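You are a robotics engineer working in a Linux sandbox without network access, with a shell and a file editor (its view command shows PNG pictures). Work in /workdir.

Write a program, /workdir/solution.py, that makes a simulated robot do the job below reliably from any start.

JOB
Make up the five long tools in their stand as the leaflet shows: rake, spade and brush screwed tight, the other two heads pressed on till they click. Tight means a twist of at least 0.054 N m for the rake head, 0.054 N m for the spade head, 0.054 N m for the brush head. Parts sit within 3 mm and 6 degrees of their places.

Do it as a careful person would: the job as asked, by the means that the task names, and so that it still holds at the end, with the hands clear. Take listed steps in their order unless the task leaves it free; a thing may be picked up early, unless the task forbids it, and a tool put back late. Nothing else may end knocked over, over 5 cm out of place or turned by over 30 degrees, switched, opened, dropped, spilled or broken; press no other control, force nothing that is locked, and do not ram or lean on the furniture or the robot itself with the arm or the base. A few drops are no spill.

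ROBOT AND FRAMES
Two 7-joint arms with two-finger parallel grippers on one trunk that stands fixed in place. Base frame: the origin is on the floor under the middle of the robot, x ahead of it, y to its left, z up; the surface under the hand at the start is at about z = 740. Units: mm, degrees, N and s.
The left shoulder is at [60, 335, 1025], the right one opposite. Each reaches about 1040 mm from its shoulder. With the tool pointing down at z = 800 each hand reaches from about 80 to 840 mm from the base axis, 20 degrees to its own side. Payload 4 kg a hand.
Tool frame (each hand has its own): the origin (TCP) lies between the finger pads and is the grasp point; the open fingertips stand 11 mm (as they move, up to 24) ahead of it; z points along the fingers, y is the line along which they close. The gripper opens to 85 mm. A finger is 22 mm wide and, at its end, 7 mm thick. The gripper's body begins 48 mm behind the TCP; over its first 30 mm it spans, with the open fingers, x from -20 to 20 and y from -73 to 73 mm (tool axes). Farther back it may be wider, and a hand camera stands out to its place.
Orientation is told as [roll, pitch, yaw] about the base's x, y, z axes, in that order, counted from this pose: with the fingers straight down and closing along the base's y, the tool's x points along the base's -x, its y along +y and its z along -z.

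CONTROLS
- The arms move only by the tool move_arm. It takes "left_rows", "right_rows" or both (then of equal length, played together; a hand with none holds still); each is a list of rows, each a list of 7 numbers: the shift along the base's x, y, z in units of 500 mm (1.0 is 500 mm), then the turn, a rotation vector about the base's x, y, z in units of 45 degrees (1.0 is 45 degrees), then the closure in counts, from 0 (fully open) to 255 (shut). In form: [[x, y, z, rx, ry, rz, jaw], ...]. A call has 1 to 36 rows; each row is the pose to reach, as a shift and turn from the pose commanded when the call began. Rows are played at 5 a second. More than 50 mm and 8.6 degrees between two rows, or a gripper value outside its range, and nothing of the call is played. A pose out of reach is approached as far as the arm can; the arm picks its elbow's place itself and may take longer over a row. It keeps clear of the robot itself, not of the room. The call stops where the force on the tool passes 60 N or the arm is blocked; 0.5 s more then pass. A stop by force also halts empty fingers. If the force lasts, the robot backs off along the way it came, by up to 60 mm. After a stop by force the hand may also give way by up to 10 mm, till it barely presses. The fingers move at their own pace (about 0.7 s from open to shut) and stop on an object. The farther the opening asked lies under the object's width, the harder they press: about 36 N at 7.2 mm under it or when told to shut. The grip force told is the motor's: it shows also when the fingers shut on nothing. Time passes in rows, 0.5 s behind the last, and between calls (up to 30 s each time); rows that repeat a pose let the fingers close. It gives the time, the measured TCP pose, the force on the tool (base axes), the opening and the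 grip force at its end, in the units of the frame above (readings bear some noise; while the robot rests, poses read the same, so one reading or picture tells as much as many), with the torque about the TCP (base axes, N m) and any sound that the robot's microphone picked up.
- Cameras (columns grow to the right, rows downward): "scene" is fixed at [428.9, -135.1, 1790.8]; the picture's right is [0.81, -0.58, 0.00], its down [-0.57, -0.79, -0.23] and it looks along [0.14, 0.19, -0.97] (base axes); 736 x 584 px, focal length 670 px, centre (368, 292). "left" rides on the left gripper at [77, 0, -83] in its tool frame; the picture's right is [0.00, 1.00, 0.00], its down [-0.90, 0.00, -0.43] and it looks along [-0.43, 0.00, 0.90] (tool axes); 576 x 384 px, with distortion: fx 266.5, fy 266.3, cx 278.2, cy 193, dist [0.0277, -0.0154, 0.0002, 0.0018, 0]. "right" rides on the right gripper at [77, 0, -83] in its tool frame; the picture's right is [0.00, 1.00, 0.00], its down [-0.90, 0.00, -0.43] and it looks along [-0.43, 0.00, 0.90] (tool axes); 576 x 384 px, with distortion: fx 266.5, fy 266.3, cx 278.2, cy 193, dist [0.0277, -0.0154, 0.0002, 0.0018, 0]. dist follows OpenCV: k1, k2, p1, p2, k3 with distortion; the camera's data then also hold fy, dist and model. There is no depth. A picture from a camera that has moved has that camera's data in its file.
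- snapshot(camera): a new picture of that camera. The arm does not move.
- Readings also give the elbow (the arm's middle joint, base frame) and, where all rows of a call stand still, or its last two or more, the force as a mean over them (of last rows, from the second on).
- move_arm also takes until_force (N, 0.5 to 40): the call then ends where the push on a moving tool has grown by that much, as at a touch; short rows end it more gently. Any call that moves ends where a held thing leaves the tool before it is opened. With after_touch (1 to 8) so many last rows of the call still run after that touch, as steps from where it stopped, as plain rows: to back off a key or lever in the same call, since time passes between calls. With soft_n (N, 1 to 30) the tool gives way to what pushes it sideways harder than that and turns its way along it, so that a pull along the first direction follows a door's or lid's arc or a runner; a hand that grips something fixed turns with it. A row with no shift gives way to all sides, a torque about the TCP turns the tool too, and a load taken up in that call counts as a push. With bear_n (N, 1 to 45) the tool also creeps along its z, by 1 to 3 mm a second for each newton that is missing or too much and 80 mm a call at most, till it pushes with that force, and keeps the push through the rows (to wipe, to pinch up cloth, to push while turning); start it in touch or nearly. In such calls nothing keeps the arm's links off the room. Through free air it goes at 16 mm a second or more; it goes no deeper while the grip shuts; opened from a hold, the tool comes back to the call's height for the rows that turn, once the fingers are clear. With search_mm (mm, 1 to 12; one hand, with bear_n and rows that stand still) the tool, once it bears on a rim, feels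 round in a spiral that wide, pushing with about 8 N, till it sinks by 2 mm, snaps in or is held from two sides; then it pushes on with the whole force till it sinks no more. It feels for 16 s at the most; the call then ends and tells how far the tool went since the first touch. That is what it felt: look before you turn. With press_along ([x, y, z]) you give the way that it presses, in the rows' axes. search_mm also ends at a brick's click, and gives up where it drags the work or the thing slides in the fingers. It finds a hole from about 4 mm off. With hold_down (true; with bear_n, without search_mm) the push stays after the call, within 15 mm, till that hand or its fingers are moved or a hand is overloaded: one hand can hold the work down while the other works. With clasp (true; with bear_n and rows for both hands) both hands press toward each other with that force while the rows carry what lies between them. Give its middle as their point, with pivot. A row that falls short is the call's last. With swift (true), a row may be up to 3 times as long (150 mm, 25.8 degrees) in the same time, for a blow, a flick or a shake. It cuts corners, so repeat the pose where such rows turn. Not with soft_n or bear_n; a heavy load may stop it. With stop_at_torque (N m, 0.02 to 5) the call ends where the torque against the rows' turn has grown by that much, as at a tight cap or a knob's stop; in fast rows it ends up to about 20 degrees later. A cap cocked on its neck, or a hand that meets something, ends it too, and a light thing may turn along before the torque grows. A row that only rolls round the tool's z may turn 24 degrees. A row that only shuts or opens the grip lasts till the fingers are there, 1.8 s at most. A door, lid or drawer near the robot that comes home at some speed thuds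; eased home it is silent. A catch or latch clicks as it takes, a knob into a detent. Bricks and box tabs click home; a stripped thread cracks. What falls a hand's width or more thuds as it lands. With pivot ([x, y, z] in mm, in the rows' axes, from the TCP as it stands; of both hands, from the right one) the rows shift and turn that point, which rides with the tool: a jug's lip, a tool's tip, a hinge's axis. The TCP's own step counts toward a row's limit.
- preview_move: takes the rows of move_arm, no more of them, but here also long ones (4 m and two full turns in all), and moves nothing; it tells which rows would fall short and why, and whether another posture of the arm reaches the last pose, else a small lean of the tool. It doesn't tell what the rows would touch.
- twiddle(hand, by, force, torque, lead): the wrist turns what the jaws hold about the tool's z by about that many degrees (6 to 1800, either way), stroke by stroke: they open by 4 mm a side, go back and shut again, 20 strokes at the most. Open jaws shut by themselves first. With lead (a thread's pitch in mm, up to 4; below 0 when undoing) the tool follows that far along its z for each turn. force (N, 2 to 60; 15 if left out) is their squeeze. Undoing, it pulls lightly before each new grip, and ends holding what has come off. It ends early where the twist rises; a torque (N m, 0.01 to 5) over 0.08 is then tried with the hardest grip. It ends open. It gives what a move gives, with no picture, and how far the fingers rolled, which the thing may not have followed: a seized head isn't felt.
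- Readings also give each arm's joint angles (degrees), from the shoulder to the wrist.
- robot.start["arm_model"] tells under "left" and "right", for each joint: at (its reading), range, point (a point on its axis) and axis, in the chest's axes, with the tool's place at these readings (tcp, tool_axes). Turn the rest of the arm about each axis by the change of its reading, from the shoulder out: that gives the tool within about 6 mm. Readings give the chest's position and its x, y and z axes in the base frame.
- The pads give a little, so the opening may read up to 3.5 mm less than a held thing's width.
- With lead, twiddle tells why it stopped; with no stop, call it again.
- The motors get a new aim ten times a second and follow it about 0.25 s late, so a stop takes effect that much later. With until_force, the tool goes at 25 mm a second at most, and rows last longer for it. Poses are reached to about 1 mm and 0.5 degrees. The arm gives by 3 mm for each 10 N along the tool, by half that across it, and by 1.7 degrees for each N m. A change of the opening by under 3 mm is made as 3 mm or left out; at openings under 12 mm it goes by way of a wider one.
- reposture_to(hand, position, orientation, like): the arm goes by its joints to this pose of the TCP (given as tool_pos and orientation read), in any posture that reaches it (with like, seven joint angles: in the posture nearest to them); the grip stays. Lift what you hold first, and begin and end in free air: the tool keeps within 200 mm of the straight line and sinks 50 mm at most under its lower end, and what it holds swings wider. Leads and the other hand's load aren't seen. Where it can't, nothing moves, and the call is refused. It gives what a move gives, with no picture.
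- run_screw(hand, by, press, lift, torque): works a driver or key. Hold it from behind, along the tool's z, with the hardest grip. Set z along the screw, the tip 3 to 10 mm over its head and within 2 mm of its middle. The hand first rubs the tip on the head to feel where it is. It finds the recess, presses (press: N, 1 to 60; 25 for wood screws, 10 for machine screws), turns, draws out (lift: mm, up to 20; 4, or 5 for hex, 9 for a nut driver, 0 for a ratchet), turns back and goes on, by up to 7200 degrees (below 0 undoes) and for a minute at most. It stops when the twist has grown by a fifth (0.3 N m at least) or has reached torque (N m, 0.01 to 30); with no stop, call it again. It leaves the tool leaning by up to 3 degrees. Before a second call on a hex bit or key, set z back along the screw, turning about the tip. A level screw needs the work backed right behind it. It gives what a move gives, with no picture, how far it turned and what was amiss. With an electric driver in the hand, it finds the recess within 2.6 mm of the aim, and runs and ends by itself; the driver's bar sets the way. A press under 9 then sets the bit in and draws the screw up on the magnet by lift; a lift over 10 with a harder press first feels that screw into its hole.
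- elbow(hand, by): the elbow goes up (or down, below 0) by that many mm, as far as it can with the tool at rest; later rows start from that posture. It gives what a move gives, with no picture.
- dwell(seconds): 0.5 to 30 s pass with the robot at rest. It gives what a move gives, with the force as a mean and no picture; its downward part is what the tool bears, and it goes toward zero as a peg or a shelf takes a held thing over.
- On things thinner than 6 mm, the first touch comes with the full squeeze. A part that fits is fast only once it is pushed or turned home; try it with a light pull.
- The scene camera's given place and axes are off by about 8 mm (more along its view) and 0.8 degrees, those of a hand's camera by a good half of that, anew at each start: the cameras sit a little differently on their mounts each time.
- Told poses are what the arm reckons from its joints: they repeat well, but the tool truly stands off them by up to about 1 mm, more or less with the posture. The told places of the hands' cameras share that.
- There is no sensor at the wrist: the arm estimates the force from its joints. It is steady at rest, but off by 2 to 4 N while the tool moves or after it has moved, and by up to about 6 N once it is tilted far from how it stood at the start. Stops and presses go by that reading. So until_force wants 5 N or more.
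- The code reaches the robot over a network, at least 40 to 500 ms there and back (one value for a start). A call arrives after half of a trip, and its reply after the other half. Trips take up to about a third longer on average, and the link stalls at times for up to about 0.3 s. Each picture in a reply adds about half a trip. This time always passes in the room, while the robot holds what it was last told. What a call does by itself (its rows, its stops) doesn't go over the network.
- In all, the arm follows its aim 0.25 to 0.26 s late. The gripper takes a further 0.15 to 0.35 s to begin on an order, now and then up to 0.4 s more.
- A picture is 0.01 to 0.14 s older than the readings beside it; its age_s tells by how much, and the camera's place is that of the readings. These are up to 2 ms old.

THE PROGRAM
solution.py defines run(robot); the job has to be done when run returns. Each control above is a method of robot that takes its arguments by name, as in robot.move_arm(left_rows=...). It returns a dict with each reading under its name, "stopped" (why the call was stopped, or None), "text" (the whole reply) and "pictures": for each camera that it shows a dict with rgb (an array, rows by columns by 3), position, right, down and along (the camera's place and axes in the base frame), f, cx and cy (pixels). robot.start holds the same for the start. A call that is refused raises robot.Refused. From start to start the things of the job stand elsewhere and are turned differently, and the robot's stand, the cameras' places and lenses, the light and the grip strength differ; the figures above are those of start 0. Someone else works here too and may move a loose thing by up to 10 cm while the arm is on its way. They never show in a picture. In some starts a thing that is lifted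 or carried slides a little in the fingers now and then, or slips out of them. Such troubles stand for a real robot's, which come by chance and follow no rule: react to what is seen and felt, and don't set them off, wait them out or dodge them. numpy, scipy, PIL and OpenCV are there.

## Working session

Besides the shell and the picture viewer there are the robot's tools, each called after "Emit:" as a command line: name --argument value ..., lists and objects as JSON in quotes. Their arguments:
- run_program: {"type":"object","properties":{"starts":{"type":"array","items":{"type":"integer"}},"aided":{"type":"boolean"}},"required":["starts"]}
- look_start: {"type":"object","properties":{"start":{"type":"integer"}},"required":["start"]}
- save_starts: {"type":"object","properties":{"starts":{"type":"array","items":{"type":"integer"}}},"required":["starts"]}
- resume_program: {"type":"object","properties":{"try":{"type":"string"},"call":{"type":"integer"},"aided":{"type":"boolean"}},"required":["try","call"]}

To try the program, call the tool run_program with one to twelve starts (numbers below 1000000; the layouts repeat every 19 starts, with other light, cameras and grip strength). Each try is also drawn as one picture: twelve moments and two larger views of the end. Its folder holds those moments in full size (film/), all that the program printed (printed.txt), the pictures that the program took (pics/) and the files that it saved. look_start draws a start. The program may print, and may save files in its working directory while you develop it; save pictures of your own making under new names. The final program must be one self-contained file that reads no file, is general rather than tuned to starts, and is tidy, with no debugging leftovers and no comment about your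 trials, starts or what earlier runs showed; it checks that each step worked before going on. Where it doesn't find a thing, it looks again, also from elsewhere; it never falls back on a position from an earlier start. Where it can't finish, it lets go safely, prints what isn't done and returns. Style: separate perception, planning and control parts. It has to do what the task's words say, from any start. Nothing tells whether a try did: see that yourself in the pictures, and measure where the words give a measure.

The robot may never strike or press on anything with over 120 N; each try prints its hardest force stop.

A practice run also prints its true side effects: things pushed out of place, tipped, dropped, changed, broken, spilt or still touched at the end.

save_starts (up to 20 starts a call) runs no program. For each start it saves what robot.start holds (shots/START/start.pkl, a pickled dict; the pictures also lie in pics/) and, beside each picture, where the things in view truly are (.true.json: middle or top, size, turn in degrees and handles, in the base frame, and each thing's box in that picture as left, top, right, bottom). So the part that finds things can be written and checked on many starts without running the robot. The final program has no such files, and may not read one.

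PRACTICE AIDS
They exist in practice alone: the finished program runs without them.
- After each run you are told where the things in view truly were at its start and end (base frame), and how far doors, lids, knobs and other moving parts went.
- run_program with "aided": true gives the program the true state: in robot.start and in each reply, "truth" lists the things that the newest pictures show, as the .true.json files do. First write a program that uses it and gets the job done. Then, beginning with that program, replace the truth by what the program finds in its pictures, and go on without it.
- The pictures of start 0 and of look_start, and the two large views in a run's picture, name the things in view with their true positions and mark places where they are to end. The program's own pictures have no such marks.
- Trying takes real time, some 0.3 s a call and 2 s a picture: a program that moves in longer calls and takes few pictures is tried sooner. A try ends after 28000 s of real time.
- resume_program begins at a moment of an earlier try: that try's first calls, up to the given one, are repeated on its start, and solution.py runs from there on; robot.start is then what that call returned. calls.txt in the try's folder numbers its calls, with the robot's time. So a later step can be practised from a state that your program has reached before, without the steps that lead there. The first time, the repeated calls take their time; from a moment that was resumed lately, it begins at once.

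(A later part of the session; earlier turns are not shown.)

Emit:
run_program --starts '[221,220,213,214,215,216,217,218,219,222,223,209]' --aided true

```text
start 221: the program ran to its end; ended at 1928 s after 989 calls; force stops 0; side effects: none; picture: runs/044_start221/film.png
truly, at the start (base frame, mm): tool stand middle [686.0, 85.0, 761.0], turned -91.0 degrees; red tool handle middle [516.0, 56.0, 748.0], turned -87.0 degrees; ferrule middle [478.0, 301.0, 747.0], turned -82.0 degrees; yellow tool handle middle [643.0, 290.0, 748.0], turned -92.0 degrees; ferrule middle [668.0, 361.0, 747.0], turned -54.0 degrees; green tool handle middle [550.0, -14.0, 748.0], turned -111.0 degrees; ferrule middle [773.0, 124.0, 747.0], turned 155.0 degrees; blue tool handle middle [527.0, 158.0, 748.0], turned -83.0 degrees; ferrule middle [523.0, 255.0, 747.0], turned 95.0 degrees; white tool handle middle [521.0, 102.0, 748.0], turned -91.0 degrees; ferrule middle [787.0, 406.0, 747.0], turned 110.0 degrees; rake head middle [473.0, -129.0, 745.0], turned -103.0 degrees; spade head middle [621.0, -185.0, 745.0], turned 35.0 degrees; brush head middle [645.0, -114.0, 747.0], turned 104.0 degrees; tamper head middle [715.0, -167.0, 751.0], turned 65.0 degrees; wiper head middle [772.0, -10.0, 748.0], turned 34.0 degrees
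truly, at the end (base frame, mm): tool stand middle [686.0, 85.0, 761.0], turned -91.0 degrees; red tool handle middle [696.0, 195.0, 830.0], turned -93.0 degrees; ferrule middle [692.0, 30.0, 837.0], turned -144.0 degrees; yellow tool handle middle [695.0, 140.0, 830.0], turned -94.0 degrees; ferrule middle [694.0, 86.0, 837.0], turned -101.0 degrees; green tool handle middle [694.0, 85.0, 830.0], turned -93.0 degrees; ferrule middle [696.0, 195.0, 837.0], turned -118.0 degrees; blue tool handle middle [692.0, 30.0, 830.0], turned -91.0 degrees; ferrule middle [695.0, 141.0, 837.0], turned 47.0 degrees; white tool handle middle [691.0, -25.0, 830.0], turned -91.0 degrees; ferrule middle [690.0, -26.0, 837.0], turned 63.0 degrees; rake head middle [696.0, 195.0, 922.0], turned 88.0 degrees; spade head middle [695.0, 140.0, 926.0], turned 88.0 degrees; brush head middle [694.0, 85.0, 920.0], turned 165.0 degrees; tamper head middle [693.0, 30.0, 921.0], turned 179.0 degrees; wiper head middle [691.0, -25.0, 923.0], turned 88.0 degrees
1685 Setback: the fingers did not get the wiper as they should.
1928 All five tools are made up.
1928 end, cpu 59, 98 pictures

start 220: the program ran to its end; ended at 2242 s after 1026 calls; force stops 0; side effects: none; picture: runs/044_start220/film.png
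truly, at the start (base frame, mm): tool stand middle [691.0, 166.0, 761.0], turned -94.0 degrees; red tool handle middle [518.0, 101.0, 748.0], turned -99.0 degrees; ferrule middle [766.0, 345.0, 747.0], turned -164.0 degrees; yellow tool handle middle [545.0, 250.0, 748.0], turned -90.0 degrees; ferrule middle [529.0, 306.0, 747.0], turned -107.0 degrees; green tool handle middle [543.0, 43.0, 748.0], turned -82.0 degrees; ferrule middle [676.0, 410.0, 747.0], turned 43.0 degrees; blue tool handle middle [539.0, 198.0, 748.0], turned -98.0 degrees; ferrule middle [639.0, 351.0, 747.0], turned 1.0 degrees; white tool handle middle [545.0, 150.0, 748.0], turned -90.0 degrees; ferrule middle [474.0, 405.0, 747.0], turned -171.0 degrees; rake head middle [580.0, -34.0, 745.0], turned 66.0 degrees; spade head middle [677.0, -91.0, 745.0], turned 98.0 degrees; brush head middle [538.0, -218.0, 747.0], turned -170.0 degrees; tamper head middle [796.0, -141.0, 751.0], turned -180.0 degrees; wiper head middle [746.0, -37.0, 748.0], turned -155.0 degrees
truly, at the end (base frame, mm): tool stand middle [691.0, 166.0, 761.0], turned -94.0 degrees; red tool handle middle [707.0, 275.0, 830.0], turned -92.0 degrees; ferrule middle [707.0, 276.0, 837.0], turned -122.0 degrees; yellow tool handle middle [703.0, 220.0, 830.0], turned -96.0 degrees; ferrule middle [699.0, 166.0, 837.0], turned -173.0 degrees; green tool handle middle [699.0, 165.0, 830.0], turned -96.0 degrees; ferrule middle [695.0, 110.0, 837.0], turned -6.0 degrees; blue tool handle middle [695.0, 111.0, 830.0], turned -94.0 degrees; ferrule middle [703.0, 221.0, 837.0], turned -32.0 degrees; white tool handle middle [692.0, 56.0, 830.0], turned -94.0 degrees; ferrule middle [691.0, 56.0, 837.0], turned 110.0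 degrees; rake head middle [707.0, 275.0, 922.0], turned 86.0 degrees; spade head middle [703.0, 220.0, 926.0], turned 84.0 degrees; brush head middle [699.0, 166.0, 920.0], turned -172.0 degrees; tamper head middle [696.0, 110.0, 921.0], turned 166.0 degrees; wiper head middle [693.0, 55.0, 923.0], turned 85.0 degrees
200 Setback: the fingers did not get the wiper as they should.
271 Setback: the red handle cannot be fitted as it is held.
379 Setback: the red handle cannot be fitted as it is held.
2242 All five tools are made up.
2242 end, cpu 48, 115 pictures

start 213: the program ran to its end; ended at 1852 s after 945 calls; force stops 0; side effects: none; picture: runs/044_start213/film.png
truly, at the start (base frame, mm): tool stand middle [712.0, 35.0, 761.0], turned -90.0 degrees; red tool handle middle [560.0, -53.0, 748.0], turned -89.0 degrees; ferrule middle [534.0, -100.0, 747.0], turned -25.0 degrees; yellow tool handle middle [574.0, 102.0, 748.0], turned -76.0 degrees; ferrule middle [445.0, 275.0, 747.0], turned 68.0 degrees; green tool handle middle [610.0, -145.0, 748.0], turned -93.0 degrees; ferrule middle [735.0, 268.0, 747.0], turned 99.0 degrees; blue tool handle middle [558.0, 48.0, 748.0], turned -91.0 degrees; ferrule middle [658.0, 244.0, 747.0], turned -159.0 degrees; white tool handle middle [531.0, -1.0, 748.0], turned -91.0 degrees; ferrule middle [521.0, 227.0, 747.0], turned -40.0 degrees; rake head middle [747.0, -271.0, 745.0], turned 7.0 degrees; spade head middle [539.0, -259.0, 745.0], turned 90.0 degrees; brush head middle [547.0, -199.0, 747.0], turned -145.0 degrees; tamper head middle [794.0, -103.0, 751.0], turned 1.0 degrees; wiper head middle [793.0, -182.0, 748.0], turned -155.0 degrees
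truly, at the end (base frame, mm): tool stand middle [712.0, 35.0, 761.0], turned -90.0 degrees; red tool handle middle [720.0, 145.0, 830.0], turned -88.0 degrees; ferrule middle [720.0, 36.0, 837.0], turned -27.0 degrees; yellow tool handle middle [720.0, 90.0, 830.0], turned -92.0 degrees; ferrule middle [719.0, -75.0, 837.0], turned -8.0 degrees; green tool handle middle [720.0, 35.0, 830.0], turned -91.0 degrees; ferrule middle [720.0, 91.0, 837.0], turned 81.0 degrees; blue tool handle middle [719.0, -20.0, 830.0], turned -90.0 degrees; ferrule middle [720.0, 146.0, 837.0], turned 145.0 degrees; white tool handle middle [719.0, -75.0, 830.0], turned -90.0 degrees; ferrule middle [720.0, -20.0, 837.0], turned -85.0 degrees; rake head middle [720.0, 145.0, 922.0], turned 93.0 degrees; spade head middle [720.0, 90.0, 926.0], turned 88.0 degrees; brush head middle [720.0, 35.0, 920.0], turned 165.0 degrees; tamper head middle [719.0, -20.0, 921.0], turned 170.0 degrees
588 Setback: the fingers did not get the ferrule as they should.
1852 All five tools are made up.
1852 end, cpu 34, 98 pictures

start 214: the program ran to its end; ended at 2129 s after 919 calls; force stops 0; side effects: none; picture: runs/044_start214/film.png
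truly, at the start (base frame, mm): tool stand middle [734.0, 34.0, 761.0], turned -91.0 degrees; red tool handle middle [595.0, 0.0, 748.0], turned -90.0 degrees; ferrule middle [839.0, 244.0, 747.0], turned 154.0 degrees; yellow tool handle middle [587.0, 140.0, 748.0], turned -86.0 degrees; ferrule middle [740.0, 334.0, 747.0], turned 168.0 degrees; green tool handle middle [575.0, -52.0, 748.0], turned -95.0 degrees; ferrule middle [675.0, 270.0, 747.0], turned -120.0 degrees; blue tool handle middle [594.0, 100.0, 748.0], turned -89.0 degrees; ferrule middle [605.0, 215.0, 747.0], turned -68.0 degrees; white tool handle middle [595.0, 50.0, 748.0], turned -90.0 degrees; ferrule middle [664.0, 363.0, 747.0], turned 95.0 degrees; rake head middle [868.0, -48.0, 745.0], turned -17.0 degrees; spade head middle [738.0, -184.0, 745.0], turned 78.0 degrees; brush head middle [693.0, -275.0, 747.0], turned 149.0 degrees; tamper head middle [485.0, -113.0, 752.0], turned 13.0 degrees; wiper head middle [472.0, 29.0, 748.0], turned 65.0 degrees
truly, at the end (base frame, mm): tool stand middle [734.0, 34.0, 761.0], turned -91.0 degrees; red tool handle middle [745.0, 143.0, 830.0], turned -93.0 degrees; ferrule middle [745.0, 144.0, 837.0], turned -178.0 degrees; yellow tool handle middle [744.0, 89.0, 830.0], turned -93.0 degrees; ferrule middle [740.0, -21.0, 837.0], turned 121.0 degrees; green tool handle middle [742.0, 33.0, 830.0], turned -94.0 degrees; ferrule middle [742.0, 34.0, 837.0], turned -153.0 degrees; blue tool handle middle [740.0, -21.0, 830.0], turned -91.0 degrees; ferrule middle [744.0, 89.0, 837.0], turned -84.0 degrees; white tool handle middle [739.0, -77.0, 830.0], turned -91.0 degrees; ferrule middle [740.0, -76.0, 837.0], turned 63.0 degrees;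 rake head middle [745.0, 143.0, 922.0], turned 88.0 degrees; spade head middle [744.0, 89.0, 926.0], turned 87.0 degrees; brush head middle [742.0, 33.0, 920.0], turned -179.0 degrees; tamper head middle [740.0, -21.0, 921.0], turned 177.0 degrees; wiper head middle [739.0, -76.0, 923.0], turned 88.0 degrees
789 Setback: the fingers did not get the ferrule as they should.
2129 All five tools are made up.
2129 end, cpu 30, 96 pictures

start 215: the program ran to its end; ended at 2126 s after 1086 calls; force stops 0; side effects: none; picture: runs/044_start215/film.png
truly, at the start (base frame, mm): tool stand middle [713.0, 157.0, 761.0], turned -91.0 degrees; red tool handle middle [533.0, 99.0, 748.0], turned -84.0 degrees; ferrule middle [618.0, 335.0, 747.0], turned -2.0 degrees; yellow tool handle middle [529.0, 274.0, 748.0], turned -93.0 degrees; ferrule middle [637.0, 293.0, 747.0], turned -106.0 degrees; green tool handle middle [545.0, 50.0, 748.0], turned -90.0 degrees; ferrule middle [578.0, 438.0, 747.0], turned -45.0 degrees; blue tool handle middle [566.0, 198.0, 748.0], turned -100.0 degrees; ferrule middle [529.0, 382.0, 747.0], turned -160.0 degrees; white tool handle middle [545.0, 150.0, 748.0], turned -90.0 degrees; ferrule middle [770.0, 343.0, 747.0], turned -155.0 degrees; rake head middle [700.0, -220.0, 745.0], turned 179.0 degrees; spade head middle [648.0, -37.0, 745.0], turned 93.0 degrees; brush head middle [533.0, 4.0, 747.0], turned 172.0 degrees; tamper head middle [537.0, -59.0, 752.0], turned -105.0 degrees; wiper head middle [721.0, -62.0, 748.0], turned 101.0 degrees
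truly, at the end (base frame, mm): tool stand middle [713.0, 157.0, 761.0], turned -91.0 degrees; red tool handle middle [723.0, 268.0, 830.0], turned -91.0 degrees; ferrule middle [721.0, 158.0, 837.0], turned -34.0 degrees; yellow tool handle middle [722.0, 212.0, 830.0], turned -93.0 degrees; ferrule middle [722.0, 213.0, 837.0], turned -122.0 degrees; green tool handle middle [721.0, 157.0, 830.0], turned -92.0 degrees; ferrule middle [719.0, 48.0, 837.0], turned -105.0 degrees; blue tool handle middle [720.0, 102.0, 830.0], turned -91.0 degrees; ferrule middle [720.0, 102.0, 837.0], turned 139.0 degrees; white tool handle middle [719.0, 47.0, 830.0], turned -91.0 degrees; ferrule middle [723.0, 268.0, 837.0], turned -125.0 degrees; rake head middle [723.0, 268.0, 922.0], turned 91.0 degrees; spade head middle [722.0, 212.0, 926.0], turned 88.0 degrees; brush head middle [721.0, 157.0, 920.0], turned -172.0 degrees; tamper head middle [720.0, 102.0, 921.0], turned 174.0 degrees; wiper head middle [719.0, 47.0, 923.0], turned 90.0 degrees
310 Setback: the fingers did not get the blue handle as they should.
1096 Setback: the rake did not get tight.
2126 All five tools are made up.
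2126 end, cpu 36, 106 pictures

start 216: the program ran to its end; ended at 4058 s after 2668 calls; force stops 0; side effects: none; picture: runs/044_start216/film.png
truly, at the start (base frame, mm): tool stand middle [800.0, -79.0, 761.0], turned -87.0 degrees; red tool handle middle [634.0, -92.0, 748.0], turned -97.0 degrees; ferrule middle [530.0, 122.0, 747.0], turned -116.0 degrees; yellow tool handle middle [644.0, 114.0, 748.0], turned -104.0 degrees; ferrule middle [750.0, 165.0, 747.0], turned -106.0 degrees; green tool handle middle [606.0, -149.0, 748.0], turned -86.0 degrees; ferrule middle [636.0, 236.0, 747.0], turned -68.0 degrees; blue tool handle middle [570.0, 20.0, 748.0], turned -80.0 degrees; ferrule middle [594.0, 181.0, 747.0], turned 63.0 degrees; white tool handle middle [611.0, -40.0, 748.0], turned -86.0 degrees; ferrule middle [678.0, 332.0, 747.0], turned 36.0 degrees; rake head middle [699.0, -216.0, 745.0], turned -145.0 degrees; spade head middle [635.0, -254.0, 745.0], turned 165.0 degrees; brush head middle [517.0, -363.0, 747.0], turned 166.0 degrees; tamper head middle [778.0, -426.0, 751.0], turned -52.0 degrees; wiper head middle [688.0, -352.0, 748.0], turned -147.0 degrees
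truly, at the end (base frame, mm): tool stand middle [800.0, -79.0, 761.0], turned -87.0 degrees; red tool handle middle [802.0, 31.0, 830.0], turned -89.0 degrees; ferrule middle [808.0, -78.0, 837.0], turned -117.0 degrees; yellow tool handle middle [805.0, -24.0, 830.0], turned -89.0 degrees; ferrule middle [802.0, 32.0, 837.0], turned -165.0 degrees; green tool handle middle [808.0, -78.0, 830.0], turned -89.0 degrees; ferrule middle [748.0, -134.0, 779.0], turned -100.0 degrees; blue tool handle middle [741.0, -133.0, 776.0], turned -96.0 degrees; ferrule middle [805.0, -23.0, 837.0], turned 51.0 degrees; white tool handle middle [814.0, -188.0, 830.0], turned -87.0 degrees; ferrule middle [814.0, -189.0, 837.0], turned -21.0 degrees; rake head middle [802.0, 31.0, 922.0], turned 91.0 degrees; spade head middle [805.0, -24.0, 926.0], turned 92.0 degrees; brush head middle [808.0, -78.0, 920.0], turned -173.0 degrees; tamper head middle [547.0, -202.0, 751.0], turned -94.0 degrees; wiper head middle [688.0, -352.0, 748.0], turned -147.0 degrees
1544 Setback: the tamper has slipped.
1549 Setback: the right arm was stopped on its way.
2004 Setback: the tamper did not go in.
2115 Setback: the tamper has tipped in the fingers.
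2213 Setback: the tamper has tipped in the fingers.
2695 Setback: the tamper did not go in.
3128 Setback: the tamper did not go in.
3589 Setback: the tamper did not go in.
4039 Setback: the tamper did not go in.
4039 Giving up.
4058 Not done: the tamper at the blue dot, the wiper at the white dot.
4058 end, cpu 95, 408 pictures

start 217: the program ran to its end; ended at 1965 s after 987 calls; force stops 0; side effects: none; picture: runs/044_start217/film.png
truly, at the start (base frame, mm): tool stand middle [653.0, 169.0, 761.0], turned -90.0 degrees; red tool handle middle [490.0, 93.0, 748.0], turned -89.0 degrees; ferrule middle [578.0, 491.0, 747.0], turned -76.0 degrees; yellow tool handle middle [480.0, 233.0, 748.0], turned -89.0 degrees; ferrule middle [440.0, 464.0, 747.0], turned 87.0 degrees; green tool handle middle [488.0, 57.0, 748.0], turned -88.0 degrees; ferrule middle [551.0, 340.0, 747.0], turned 175.0 degrees; blue tool handle middle [497.0, 183.0, 748.0], turned -90.0 degrees; ferrule middle [733.0, 406.0, 747.0], turned 2.0 degrees; white tool handle middle [505.0, 135.0, 748.0], turned -96.0 degrees; ferrule middle [660.0, 462.0, 747.0], turned 167.0 degrees; rake head middle [544.0, -1.0, 745.0], turned -149.0 degrees; spade head middle [726.0, -29.0, 745.0], turned -19.0 degrees; brush head middle [436.0, -27.0, 747.0], turned -178.0 degrees; tamper head middle [548.0, -163.0, 751.0], turned -23.0 degrees; wiper head middle [485.0, -91.0, 748.0], turned 177.0 degrees
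truly, at the end (base frame, mm): tool stand middle [652.0, 169.0, 761.0], turned -90.0 degrees; red tool handle middle [661.0, 279.0, 830.0], turned -92.0 degrees; ferrule middle [660.0, 169.0, 837.0], turned -121.0 degrees; yellow tool handle middle [661.0, 224.0, 830.0], turned -91.0 degrees; ferrule middle [660.0, 113.0, 837.0], turned 41.0 degrees; green tool handle middle [661.0, 169.0, 830.0], turned -91.0 degrees; ferrule middle [661.0, 279.0, 837.0], turned 129.0 degrees; blue tool handle middle [660.0, 114.0, 830.0], turned 90.0 degrees; ferrule middle [661.0, 224.0, 837.0], turned -10.0 degrees; white tool handle middle [660.0, 59.0, 830.0], turned -90.0 degrees; ferrule middle [660.0, 59.0, 837.0], turned 83.0 degrees; rake head middle [661.0, 279.0, 922.0], turned 89.0 degrees; spade head middle [661.0, 224.0, 926.0], turned 89.0 degrees; brush head middle [661.0, 169.0, 920.0], turned 170.0 degrees; tamper head middle [660.0, 114.0, 921.0], turned 179.0 degrees; wiper head middle [660.0, 59.0, 923.0], turned 89.0 degrees
344 Setback: the right arm was stopped on its way.
600 Setback: the fingers did not get the ferrule as they should.
1965 All five tools are made up.
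1965 end, cpu 41, 106 pictures

start 218: the program ran to its end; ended at 1792 s after 840 calls; force stops 0; side effects: none; picture: runs/044_start218/film.png
truly, at the start (base frame, mm): tool stand middle [642.0, -45.0, 761.0], turned -91.0 degrees; red tool handle middle [476.0, -56.0, 748.0], turned -98.0 degrees; ferrule middle [661.0, 320.0, 747.0], turned -48.0 degrees; yellow tool handle middle [469.0, 100.0, 748.0], turned -90.0 degrees; ferrule middle [419.0, 238.0, 747.0], turned 139.0 degrees; green tool handle middle [492.0, -140.0, 748.0], turned -113.0 degrees; ferrule middle [730.0, 229.0, 747.0], turned -21.0 degrees; blue tool handle middle [502.0, 46.0, 748.0], turned -94.0 degrees; ferrule middle [729.0, 49.0, 747.0], turned -161.0 degrees; white tool handle middle [482.0, -3.0, 748.0], turned -96.0 degrees; ferrule middle [520.0, 302.0, 747.0], turned -35.0 degrees; rake head middle [480.0, -246.0, 745.0], turned 62.0 degrees; spade head middle [491.0, -312.0, 745.0], turned -116.0 degrees; brush head middle [541.0, 144.0, 747.0], turned -6.0 degrees; tamper head middle [836.0, -208.0, 751.0], turned 154.0 degrees; wiper head middle [737.0, -177.0, 748.0], turned 93.0 degrees
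truly, at the end (base frame, mm): tool stand middle [642.0, -44.0, 761.0], turned -91.0 degrees; red tool handle middle [652.0, 65.0, 830.0], turned -93.0 degrees; ferrule middle [650.0, -44.0, 837.0], turned -97.0 degrees; yellow tool handle middle [651.0, 10.0, 830.0], turned -93.0 degrees; ferrule middle [649.0, -99.0, 837.0], turned 78.0 degrees; green tool handle middle [650.0, -45.0, 830.0], turned -93.0 degrees; ferrule middle [651.0, 11.0, 837.0], turned -55.0 degrees; blue tool handle middle [648.0, -99.0, 830.0], turned -91.0 degrees; ferrule middle [652.0, 66.0, 837.0], turned -73.0 degrees; white tool handle middle [647.0, -154.0, 830.0], turned -91.0 degrees; ferrule middle [647.0, -154.0, 837.0], turned -97.0 degrees; rake head middle [652.0, 65.0, 922.0], turned 90.0 degrees; spade head middle [651.0, 10.0, 926.0], turned 85.0 degrees; brush head middle [650.0, -45.0, 920.0], turned 170.0 degrees; tamper head middle [649.0, -100.0, 921.0], turned 169.0 degrees; wiper head middle [647.0, -154.0, 923.0], turned 89.0 degrees
1792 All five tools are made up.
1792 end, cpu 28, 88 pictures

start 219: the program ran to its end; ended at 1942 s after 1038 calls; force stops 0; side effects: none; picture: runs/044_start219/film.png
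truly, at the start (base frame, mm): tool stand middle [697.0, 153.0, 761.0], turned -89.0 degrees; red tool handle middle [540.0, 97.0, 748.0], turned -93.0 degrees; ferrule middle [699.0, 400.0, 747.0], turned -77.0 degrees; yellow tool handle middle [545.0, 250.0, 748.0], turned -90.0 degrees; ferrule middle [546.0, 313.0, 747.0], turned -37.0 degrees; green tool handle middle [530.0, 51.0, 748.0], turned -97.0 degrees; ferrule middle [785.0, 125.0, 747.0], turned -175.0 degrees; blue tool handle middle [548.0, 192.0, 748.0], turned -91.0 degrees; ferrule middle [487.0, 305.0, 747.0], turned -3.0 degrees; white tool handle middle [526.0, 139.0, 748.0], turned -89.0 degrees; ferrule middle [778.0, 275.0, 747.0], turned 120.0 degrees; rake head middle [655.0, -78.0, 745.0], turned 97.0 degrees; spade head middle [791.0, 3.0, 745.0], turned -18.0 degrees; brush head middle [465.0, -156.0, 747.0], turned 118.0 degrees; tamper head middle [665.0, -153.0, 751.0], turned 134.0 degrees; wiper head middle [541.0, -64.0, 748.0], turned -178.0 degrees
truly, at the end (base frame, mm): tool stand middle [697.0, 153.0, 761.0], turned -89.0 degrees; red tool handle middle [703.0, 264.0, 830.0], turned -89.0 degrees; ferrule middle [705.0, 154.0, 837.0], turned -122.0 degrees; yellow tool handle middle [705.0, 208.0, 830.0], turned -91.0 degrees; ferrule middle [705.0, 209.0, 837.0], turned -82.0 degrees; green tool handle middle [706.0, 153.0, 830.0], turned -90.0 degrees; ferrule middle [707.0, 44.0, 837.0], turned 131.0 degrees; blue tool handle middle [706.0, 98.0, 830.0], turned -89.0 degrees; ferrule middle [706.0, 98.0, 837.0], turned 95.0 degrees; white tool handle middle [707.0, 43.0, 830.0], turned 91.0 degrees; ferrule middle [704.0, 263.0, 837.0], turned 94.0 degrees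; rake head middle [703.0, 264.0, 922.0], turned 91.0 degrees; spade head middle [705.0, 208.0, 926.0], turned -5.0 degrees; brush head middle [706.0, 153.0, 920.0], turned 169.0 degrees; tamper head middle [707.0, 98.0, 921.0], turned -179.0 degrees; wiper head middle [707.0, 43.0, 923.0], turned 90.0 degrees
437 Setback: the left arm was stopped on its way.
698 Setback: the left arm was stopped on its way.
1942 All five tools are made up.
1942 end, cpu 39, 111 pictures

start 222: the program ran to its end; ended at 3228 s after 1565 calls; force stops 0; side effects: none; picture: runs/044_start222/film.png
truly, at the start (base frame, mm): tool stand middle [741.0, 59.0, 761.0], turned 92.0 degrees; red tool handle middle [578.0, 51.0, 748.0], turned -96.0 degrees; ferrule middle [785.0, 426.0, 747.0], turned -161.0 degrees; yellow tool handle middle [592.0, 243.0, 748.0], turned -90.0 degrees; ferrule middle [584.0, 405.0, 747.0], turned 98.0 degrees; green tool handle middle [595.0, 0.0, 748.0], turned -90.0 degrees; ferrule middle [744.0, 359.0, 747.0], turned -38.0 degrees; blue tool handle middle [591.0, 162.0, 748.0], turned -82.0 degrees; ferrule middle [658.0, 490.0, 747.0], turned 93.0 degrees; white tool handle middle [577.0, 117.0, 748.0], turned -90.0 degrees; ferrule middle [565.0, 366.0, 747.0], turned 2.0 degrees; rake head middle [849.0, 102.0, 745.0], turned -10.0 degrees; spade head middle [532.0, -55.0, 745.0], turned -32.0 degrees; brush head middle [629.0, -247.0, 747.0], turned 101.0 degrees; tamper head middle [718.0, -191.0, 751.0], turned 19.0 degrees; wiper head middle [603.0, -125.0, 748.0], turned -55.0 degrees
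truly, at the end (base frame, mm): tool stand middle [741.0, 59.0, 761.0], turned 92.0 degrees; red tool handle middle [736.0, -51.0, 830.0], turned -90.0 degrees; ferrule middle [733.0, 59.0, 837.0], turned 137.0 degrees; yellow tool handle middle [734.0, 4.0, 830.0], turned -90.0 degrees; ferrule middle [731.0, 114.0, 837.0], turned 40.0 degrees; green tool handle middle [733.0, 59.0, 830.0], turned -91.0 degrees; ferrule middle [736.0, -51.0, 837.0], turned 32.0 degrees; blue tool handle middle [731.0, 114.0, 830.0], turned -88.0 degrees; ferrule middle [730.0, 168.0, 837.0], turned 31.0 degrees; white tool handle middle [729.0, 168.0, 830.0], turned -88.0 degrees; ferrule middle [734.0, 4.0, 837.0], turned -57.0 degrees; rake head middle [736.0, -51.0, 922.0], turned 85.0 degrees; spade head middle [734.0, 4.0, 926.0], turned 90.0 degrees; brush head middle [733.0, 59.0, 920.0], turned -165.0 degrees; tamper head middle [731.0, 114.0, 921.0], turned -178.0 degrees; wiper head middle [951.0, 293.0, 748.0], turned 160.0 degrees
429 Setback: the fingers did not get the ferrule as they should.
1042 Setback: the spade has tipped in the fingers.
1156 Setback: the spade has tipped in the fingers.
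2060 Setback: the wiper is not on its stud.
2200 Setback: the fingers did not get the wiper as they should.
2423 Setback: the wiper is nowhere to be seen.
2665 Setback: the wiper is nowhere to be seen.
2949 Setback: the wiper is nowhere to be seen.
3194 Setback: the wiper is nowhere to be seen.
3194 Giving up.
3228 Not done: the wiper at the white dot.
3228 end, cpu 465, 246 pictures

start 223: the program ran to its end; ended at 1619 s after 849 calls; force stops 0; side effects: none; picture: runs/044_start223/film.png
truly, at the start (base frame, mm): tool stand middle [649.0, 60.0, 761.0], turned -92.0 degrees; red tool handle middle [490.0, -9.0, 748.0], turned -84.0 degrees; ferrule middle [638.0, 341.0, 747.0], turned -96.0 degrees; yellow tool handle middle [493.0, 154.0, 748.0], turned -85.0 degrees; ferrule middle [419.0, 337.0, 747.0], turned 22.0 degrees; green tool handle middle [495.0, -50.0, 748.0], turned -90.0 degrees; ferrule middle [751.0, 50.0, 747.0], turned 24.0 degrees; blue tool handle middle [498.0, 89.0, 748.0], turned -88.0 degrees; ferrule middle [744.0, 184.0, 747.0], turned 53.0 degrees; white tool handle middle [477.0, 42.0, 748.0], turned -91.0 degrees; ferrule middle [441.0, 253.0, 747.0], turned -53.0 degrees; rake head middle [417.0, -197.0, 745.0], turned -170.0 degrees; spade head middle [644.0, -156.0, 745.0], turned -135.0 degrees; brush head middle [535.0, -299.0, 747.0], turned 107.0 degrees; tamper head middle [418.0, -138.0, 752.0], turned -152.0 degrees; wiper head middle [551.0, -150.0, 748.0], turned -32.0 degrees
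truly, at the end (base frame, mm): tool stand middle [649.0, 60.0, 761.0], turned -92.0 degrees; red tool handle middle [661.0, 170.0, 830.0], turned -95.0 degrees; ferrule middle [657.0, 61.0, 837.0], turned -147.0 degrees; yellow tool handle middle [659.0, 115.0, 830.0], turned -94.0 degrees; ferrule middle [654.0, -50.0, 837.0], turned -55.0 degrees; green tool handle middle [657.0, 60.0, 830.0], turned -94.0 degrees; ferrule middle [659.0, 115.0, 837.0], turned 109.0 degrees; blue tool handle middle [655.0, 5.0, 830.0], turned -92.0 degrees; ferrule middle [661.0, 170.0, 837.0], turned 139.0 degrees; white tool handle middle [653.0, -50.0, 830.0], turned -92.0 degrees; ferrule middle [654.0, 5.0, 837.0], turned -115.0 degrees; rake head middle [661.0, 170.0, 922.0], turned 87.0 degrees; spade head middle [659.0, 115.0, 926.0], turned 87.0 degrees; brush head middle [657.0, 60.0, 920.0], turned 163.0 degrees; tamper head middle [655.0, 5.0, 921.0], turned 165.0 degrees; wiper head middle [653.0, -50.0, 923.0], turned 87.0 degrees
1619 All five tools are made up.
1619 end, cpu 28, 87 pictures

start 209: the program ran to its end; ended at 1996 s after 896 calls; force stops 0; side effects: none; picture: runs/044_start209/film.png
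truly, at the start (base frame, mm): tool stand middle [697.0, -33.0, 761.0], turned -96.0 degrees; red tool handle middle [540.0, -37.0, 748.0], turned -94.0 degrees; ferrule middle [721.0, 176.0, 747.0], turned -27.0 degrees; yellow tool handle middle [529.0, 101.0, 748.0], turned -86.0 degrees; ferrule middle [782.0, 318.0, 747.0], turned -53.0 degrees; green tool handle middle [520.0, -84.0, 748.0], turned -92.0 degrees; ferrule middle [431.0, 9.0, 747.0], turned -123.0 degrees; blue tool handle middle [533.0, 58.0, 748.0], turned -85.0 degrees; ferrule middle [622.0, 143.0, 747.0], turned -64.0 degrees; white tool handle middle [545.0, 0.0, 748.0], turned -90.0 degrees; ferrule middle [553.0, 227.0, 747.0], turned 42.0 degrees; rake head middle [797.0, -1.0, 745.0], turned 146.0 degrees; spade head middle [652.0, -228.0, 745.0], turned 94.0 degrees; brush head middle [572.0, -188.0, 747.0], turned 147.0 degrees; tamper head middle [689.0, -328.0, 751.0], turned 179.0 degrees; wiper head middle [544.0, -318.0, 748.0], turned 98.0 degrees
truly, at the end (base frame, mm): tool stand middle [697.0, -33.0, 761.0], turned -96.0 degrees; red tool handle middle [716.0, 75.0, 830.0], turned -97.0 degrees; ferrule middle [716.0, 76.0, 837.0], turned -32.0 degrees; yellow tool handle middle [710.0, 21.0, 830.0], turned -97.0 degrees; ferrule middle [694.0, -143.0, 837.0], turned -89.0 degrees; green tool handle middle [705.0, -34.0, 830.0], turned -97.0 degrees; ferrule middle [705.0, -33.0, 837.0], turned -129.0 degrees; blue tool handle middle [699.0, -89.0, 830.0], turned -96.0 degrees; ferrule middle [710.0, 21.0, 837.0], turned -70.0 degrees; white tool handle middle [693.0, -143.0, 830.0], turned -96.0 degrees; ferrule middle [699.0, -89.0, 837.0], turned 21.0 degrees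; rake head middle [716.0, 75.0, 922.0], turned 84.0 degrees; spade head middle [710.0, 21.0, 926.0], turned 86.0 degrees; brush head middle [705.0, -34.0, 920.0], turned 163.0 degrees; tamper head middle [700.0, -89.0, 921.0], turned 174.0 degrees; wiper head middle [693.0, -143.0, 923.0], turned 83.0 degrees
1996 All five tools are made up.
1996 end, cpu 33, 89 pictures
```

```bash
cd /workdir; ls; wc src/*.py; cat dev/tr.sh; ls -d runs/044* 2>/dev/null | head -20
```

```text
dev
pics
runs
shots
solution.py
src
src_v1
src_v2
src_v3
src_v4
src_v5
src_v6
src_v7
start0
    82    291   2617 src/a_geom.py
   155    787   6248 src/b_things.py
   142    637   6143 src/c1_hand.py
   537   2871  26803 src/c2_job.py
    74    490   3872 src/kin.py
   127    778   5935 src/p1_space.py
    96    679   5214 src/p2_motion.py
   391   2444  19710 src/p3_plans.py
   252   1551  13091 src/s1_picture.py
   160   1186   9246 src/s2_stand.py
   272   1956  15892 src/s4_parts.py
  2288  13670 114771 total
#!/bin/bash
# tr.sh run from to [width]
sed -e 's/\[ */[/g; s/  */ /g' /workdir/runs/$1/trace.txt | awk -v a=$2 -v b=$3 '{t=substr($1,2)+0; if (t>=a && t<=b) print}' | cut -c1-${4:-170}
runs/044_start209
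runs/044_start213
runs/044_start214
runs/044_start215
runs/044_start216
runs/044_start217
runs/044_start218
runs/044_start219
runs/044_start220
runs/044_start221
runs/044_start222
runs/044_start223
```

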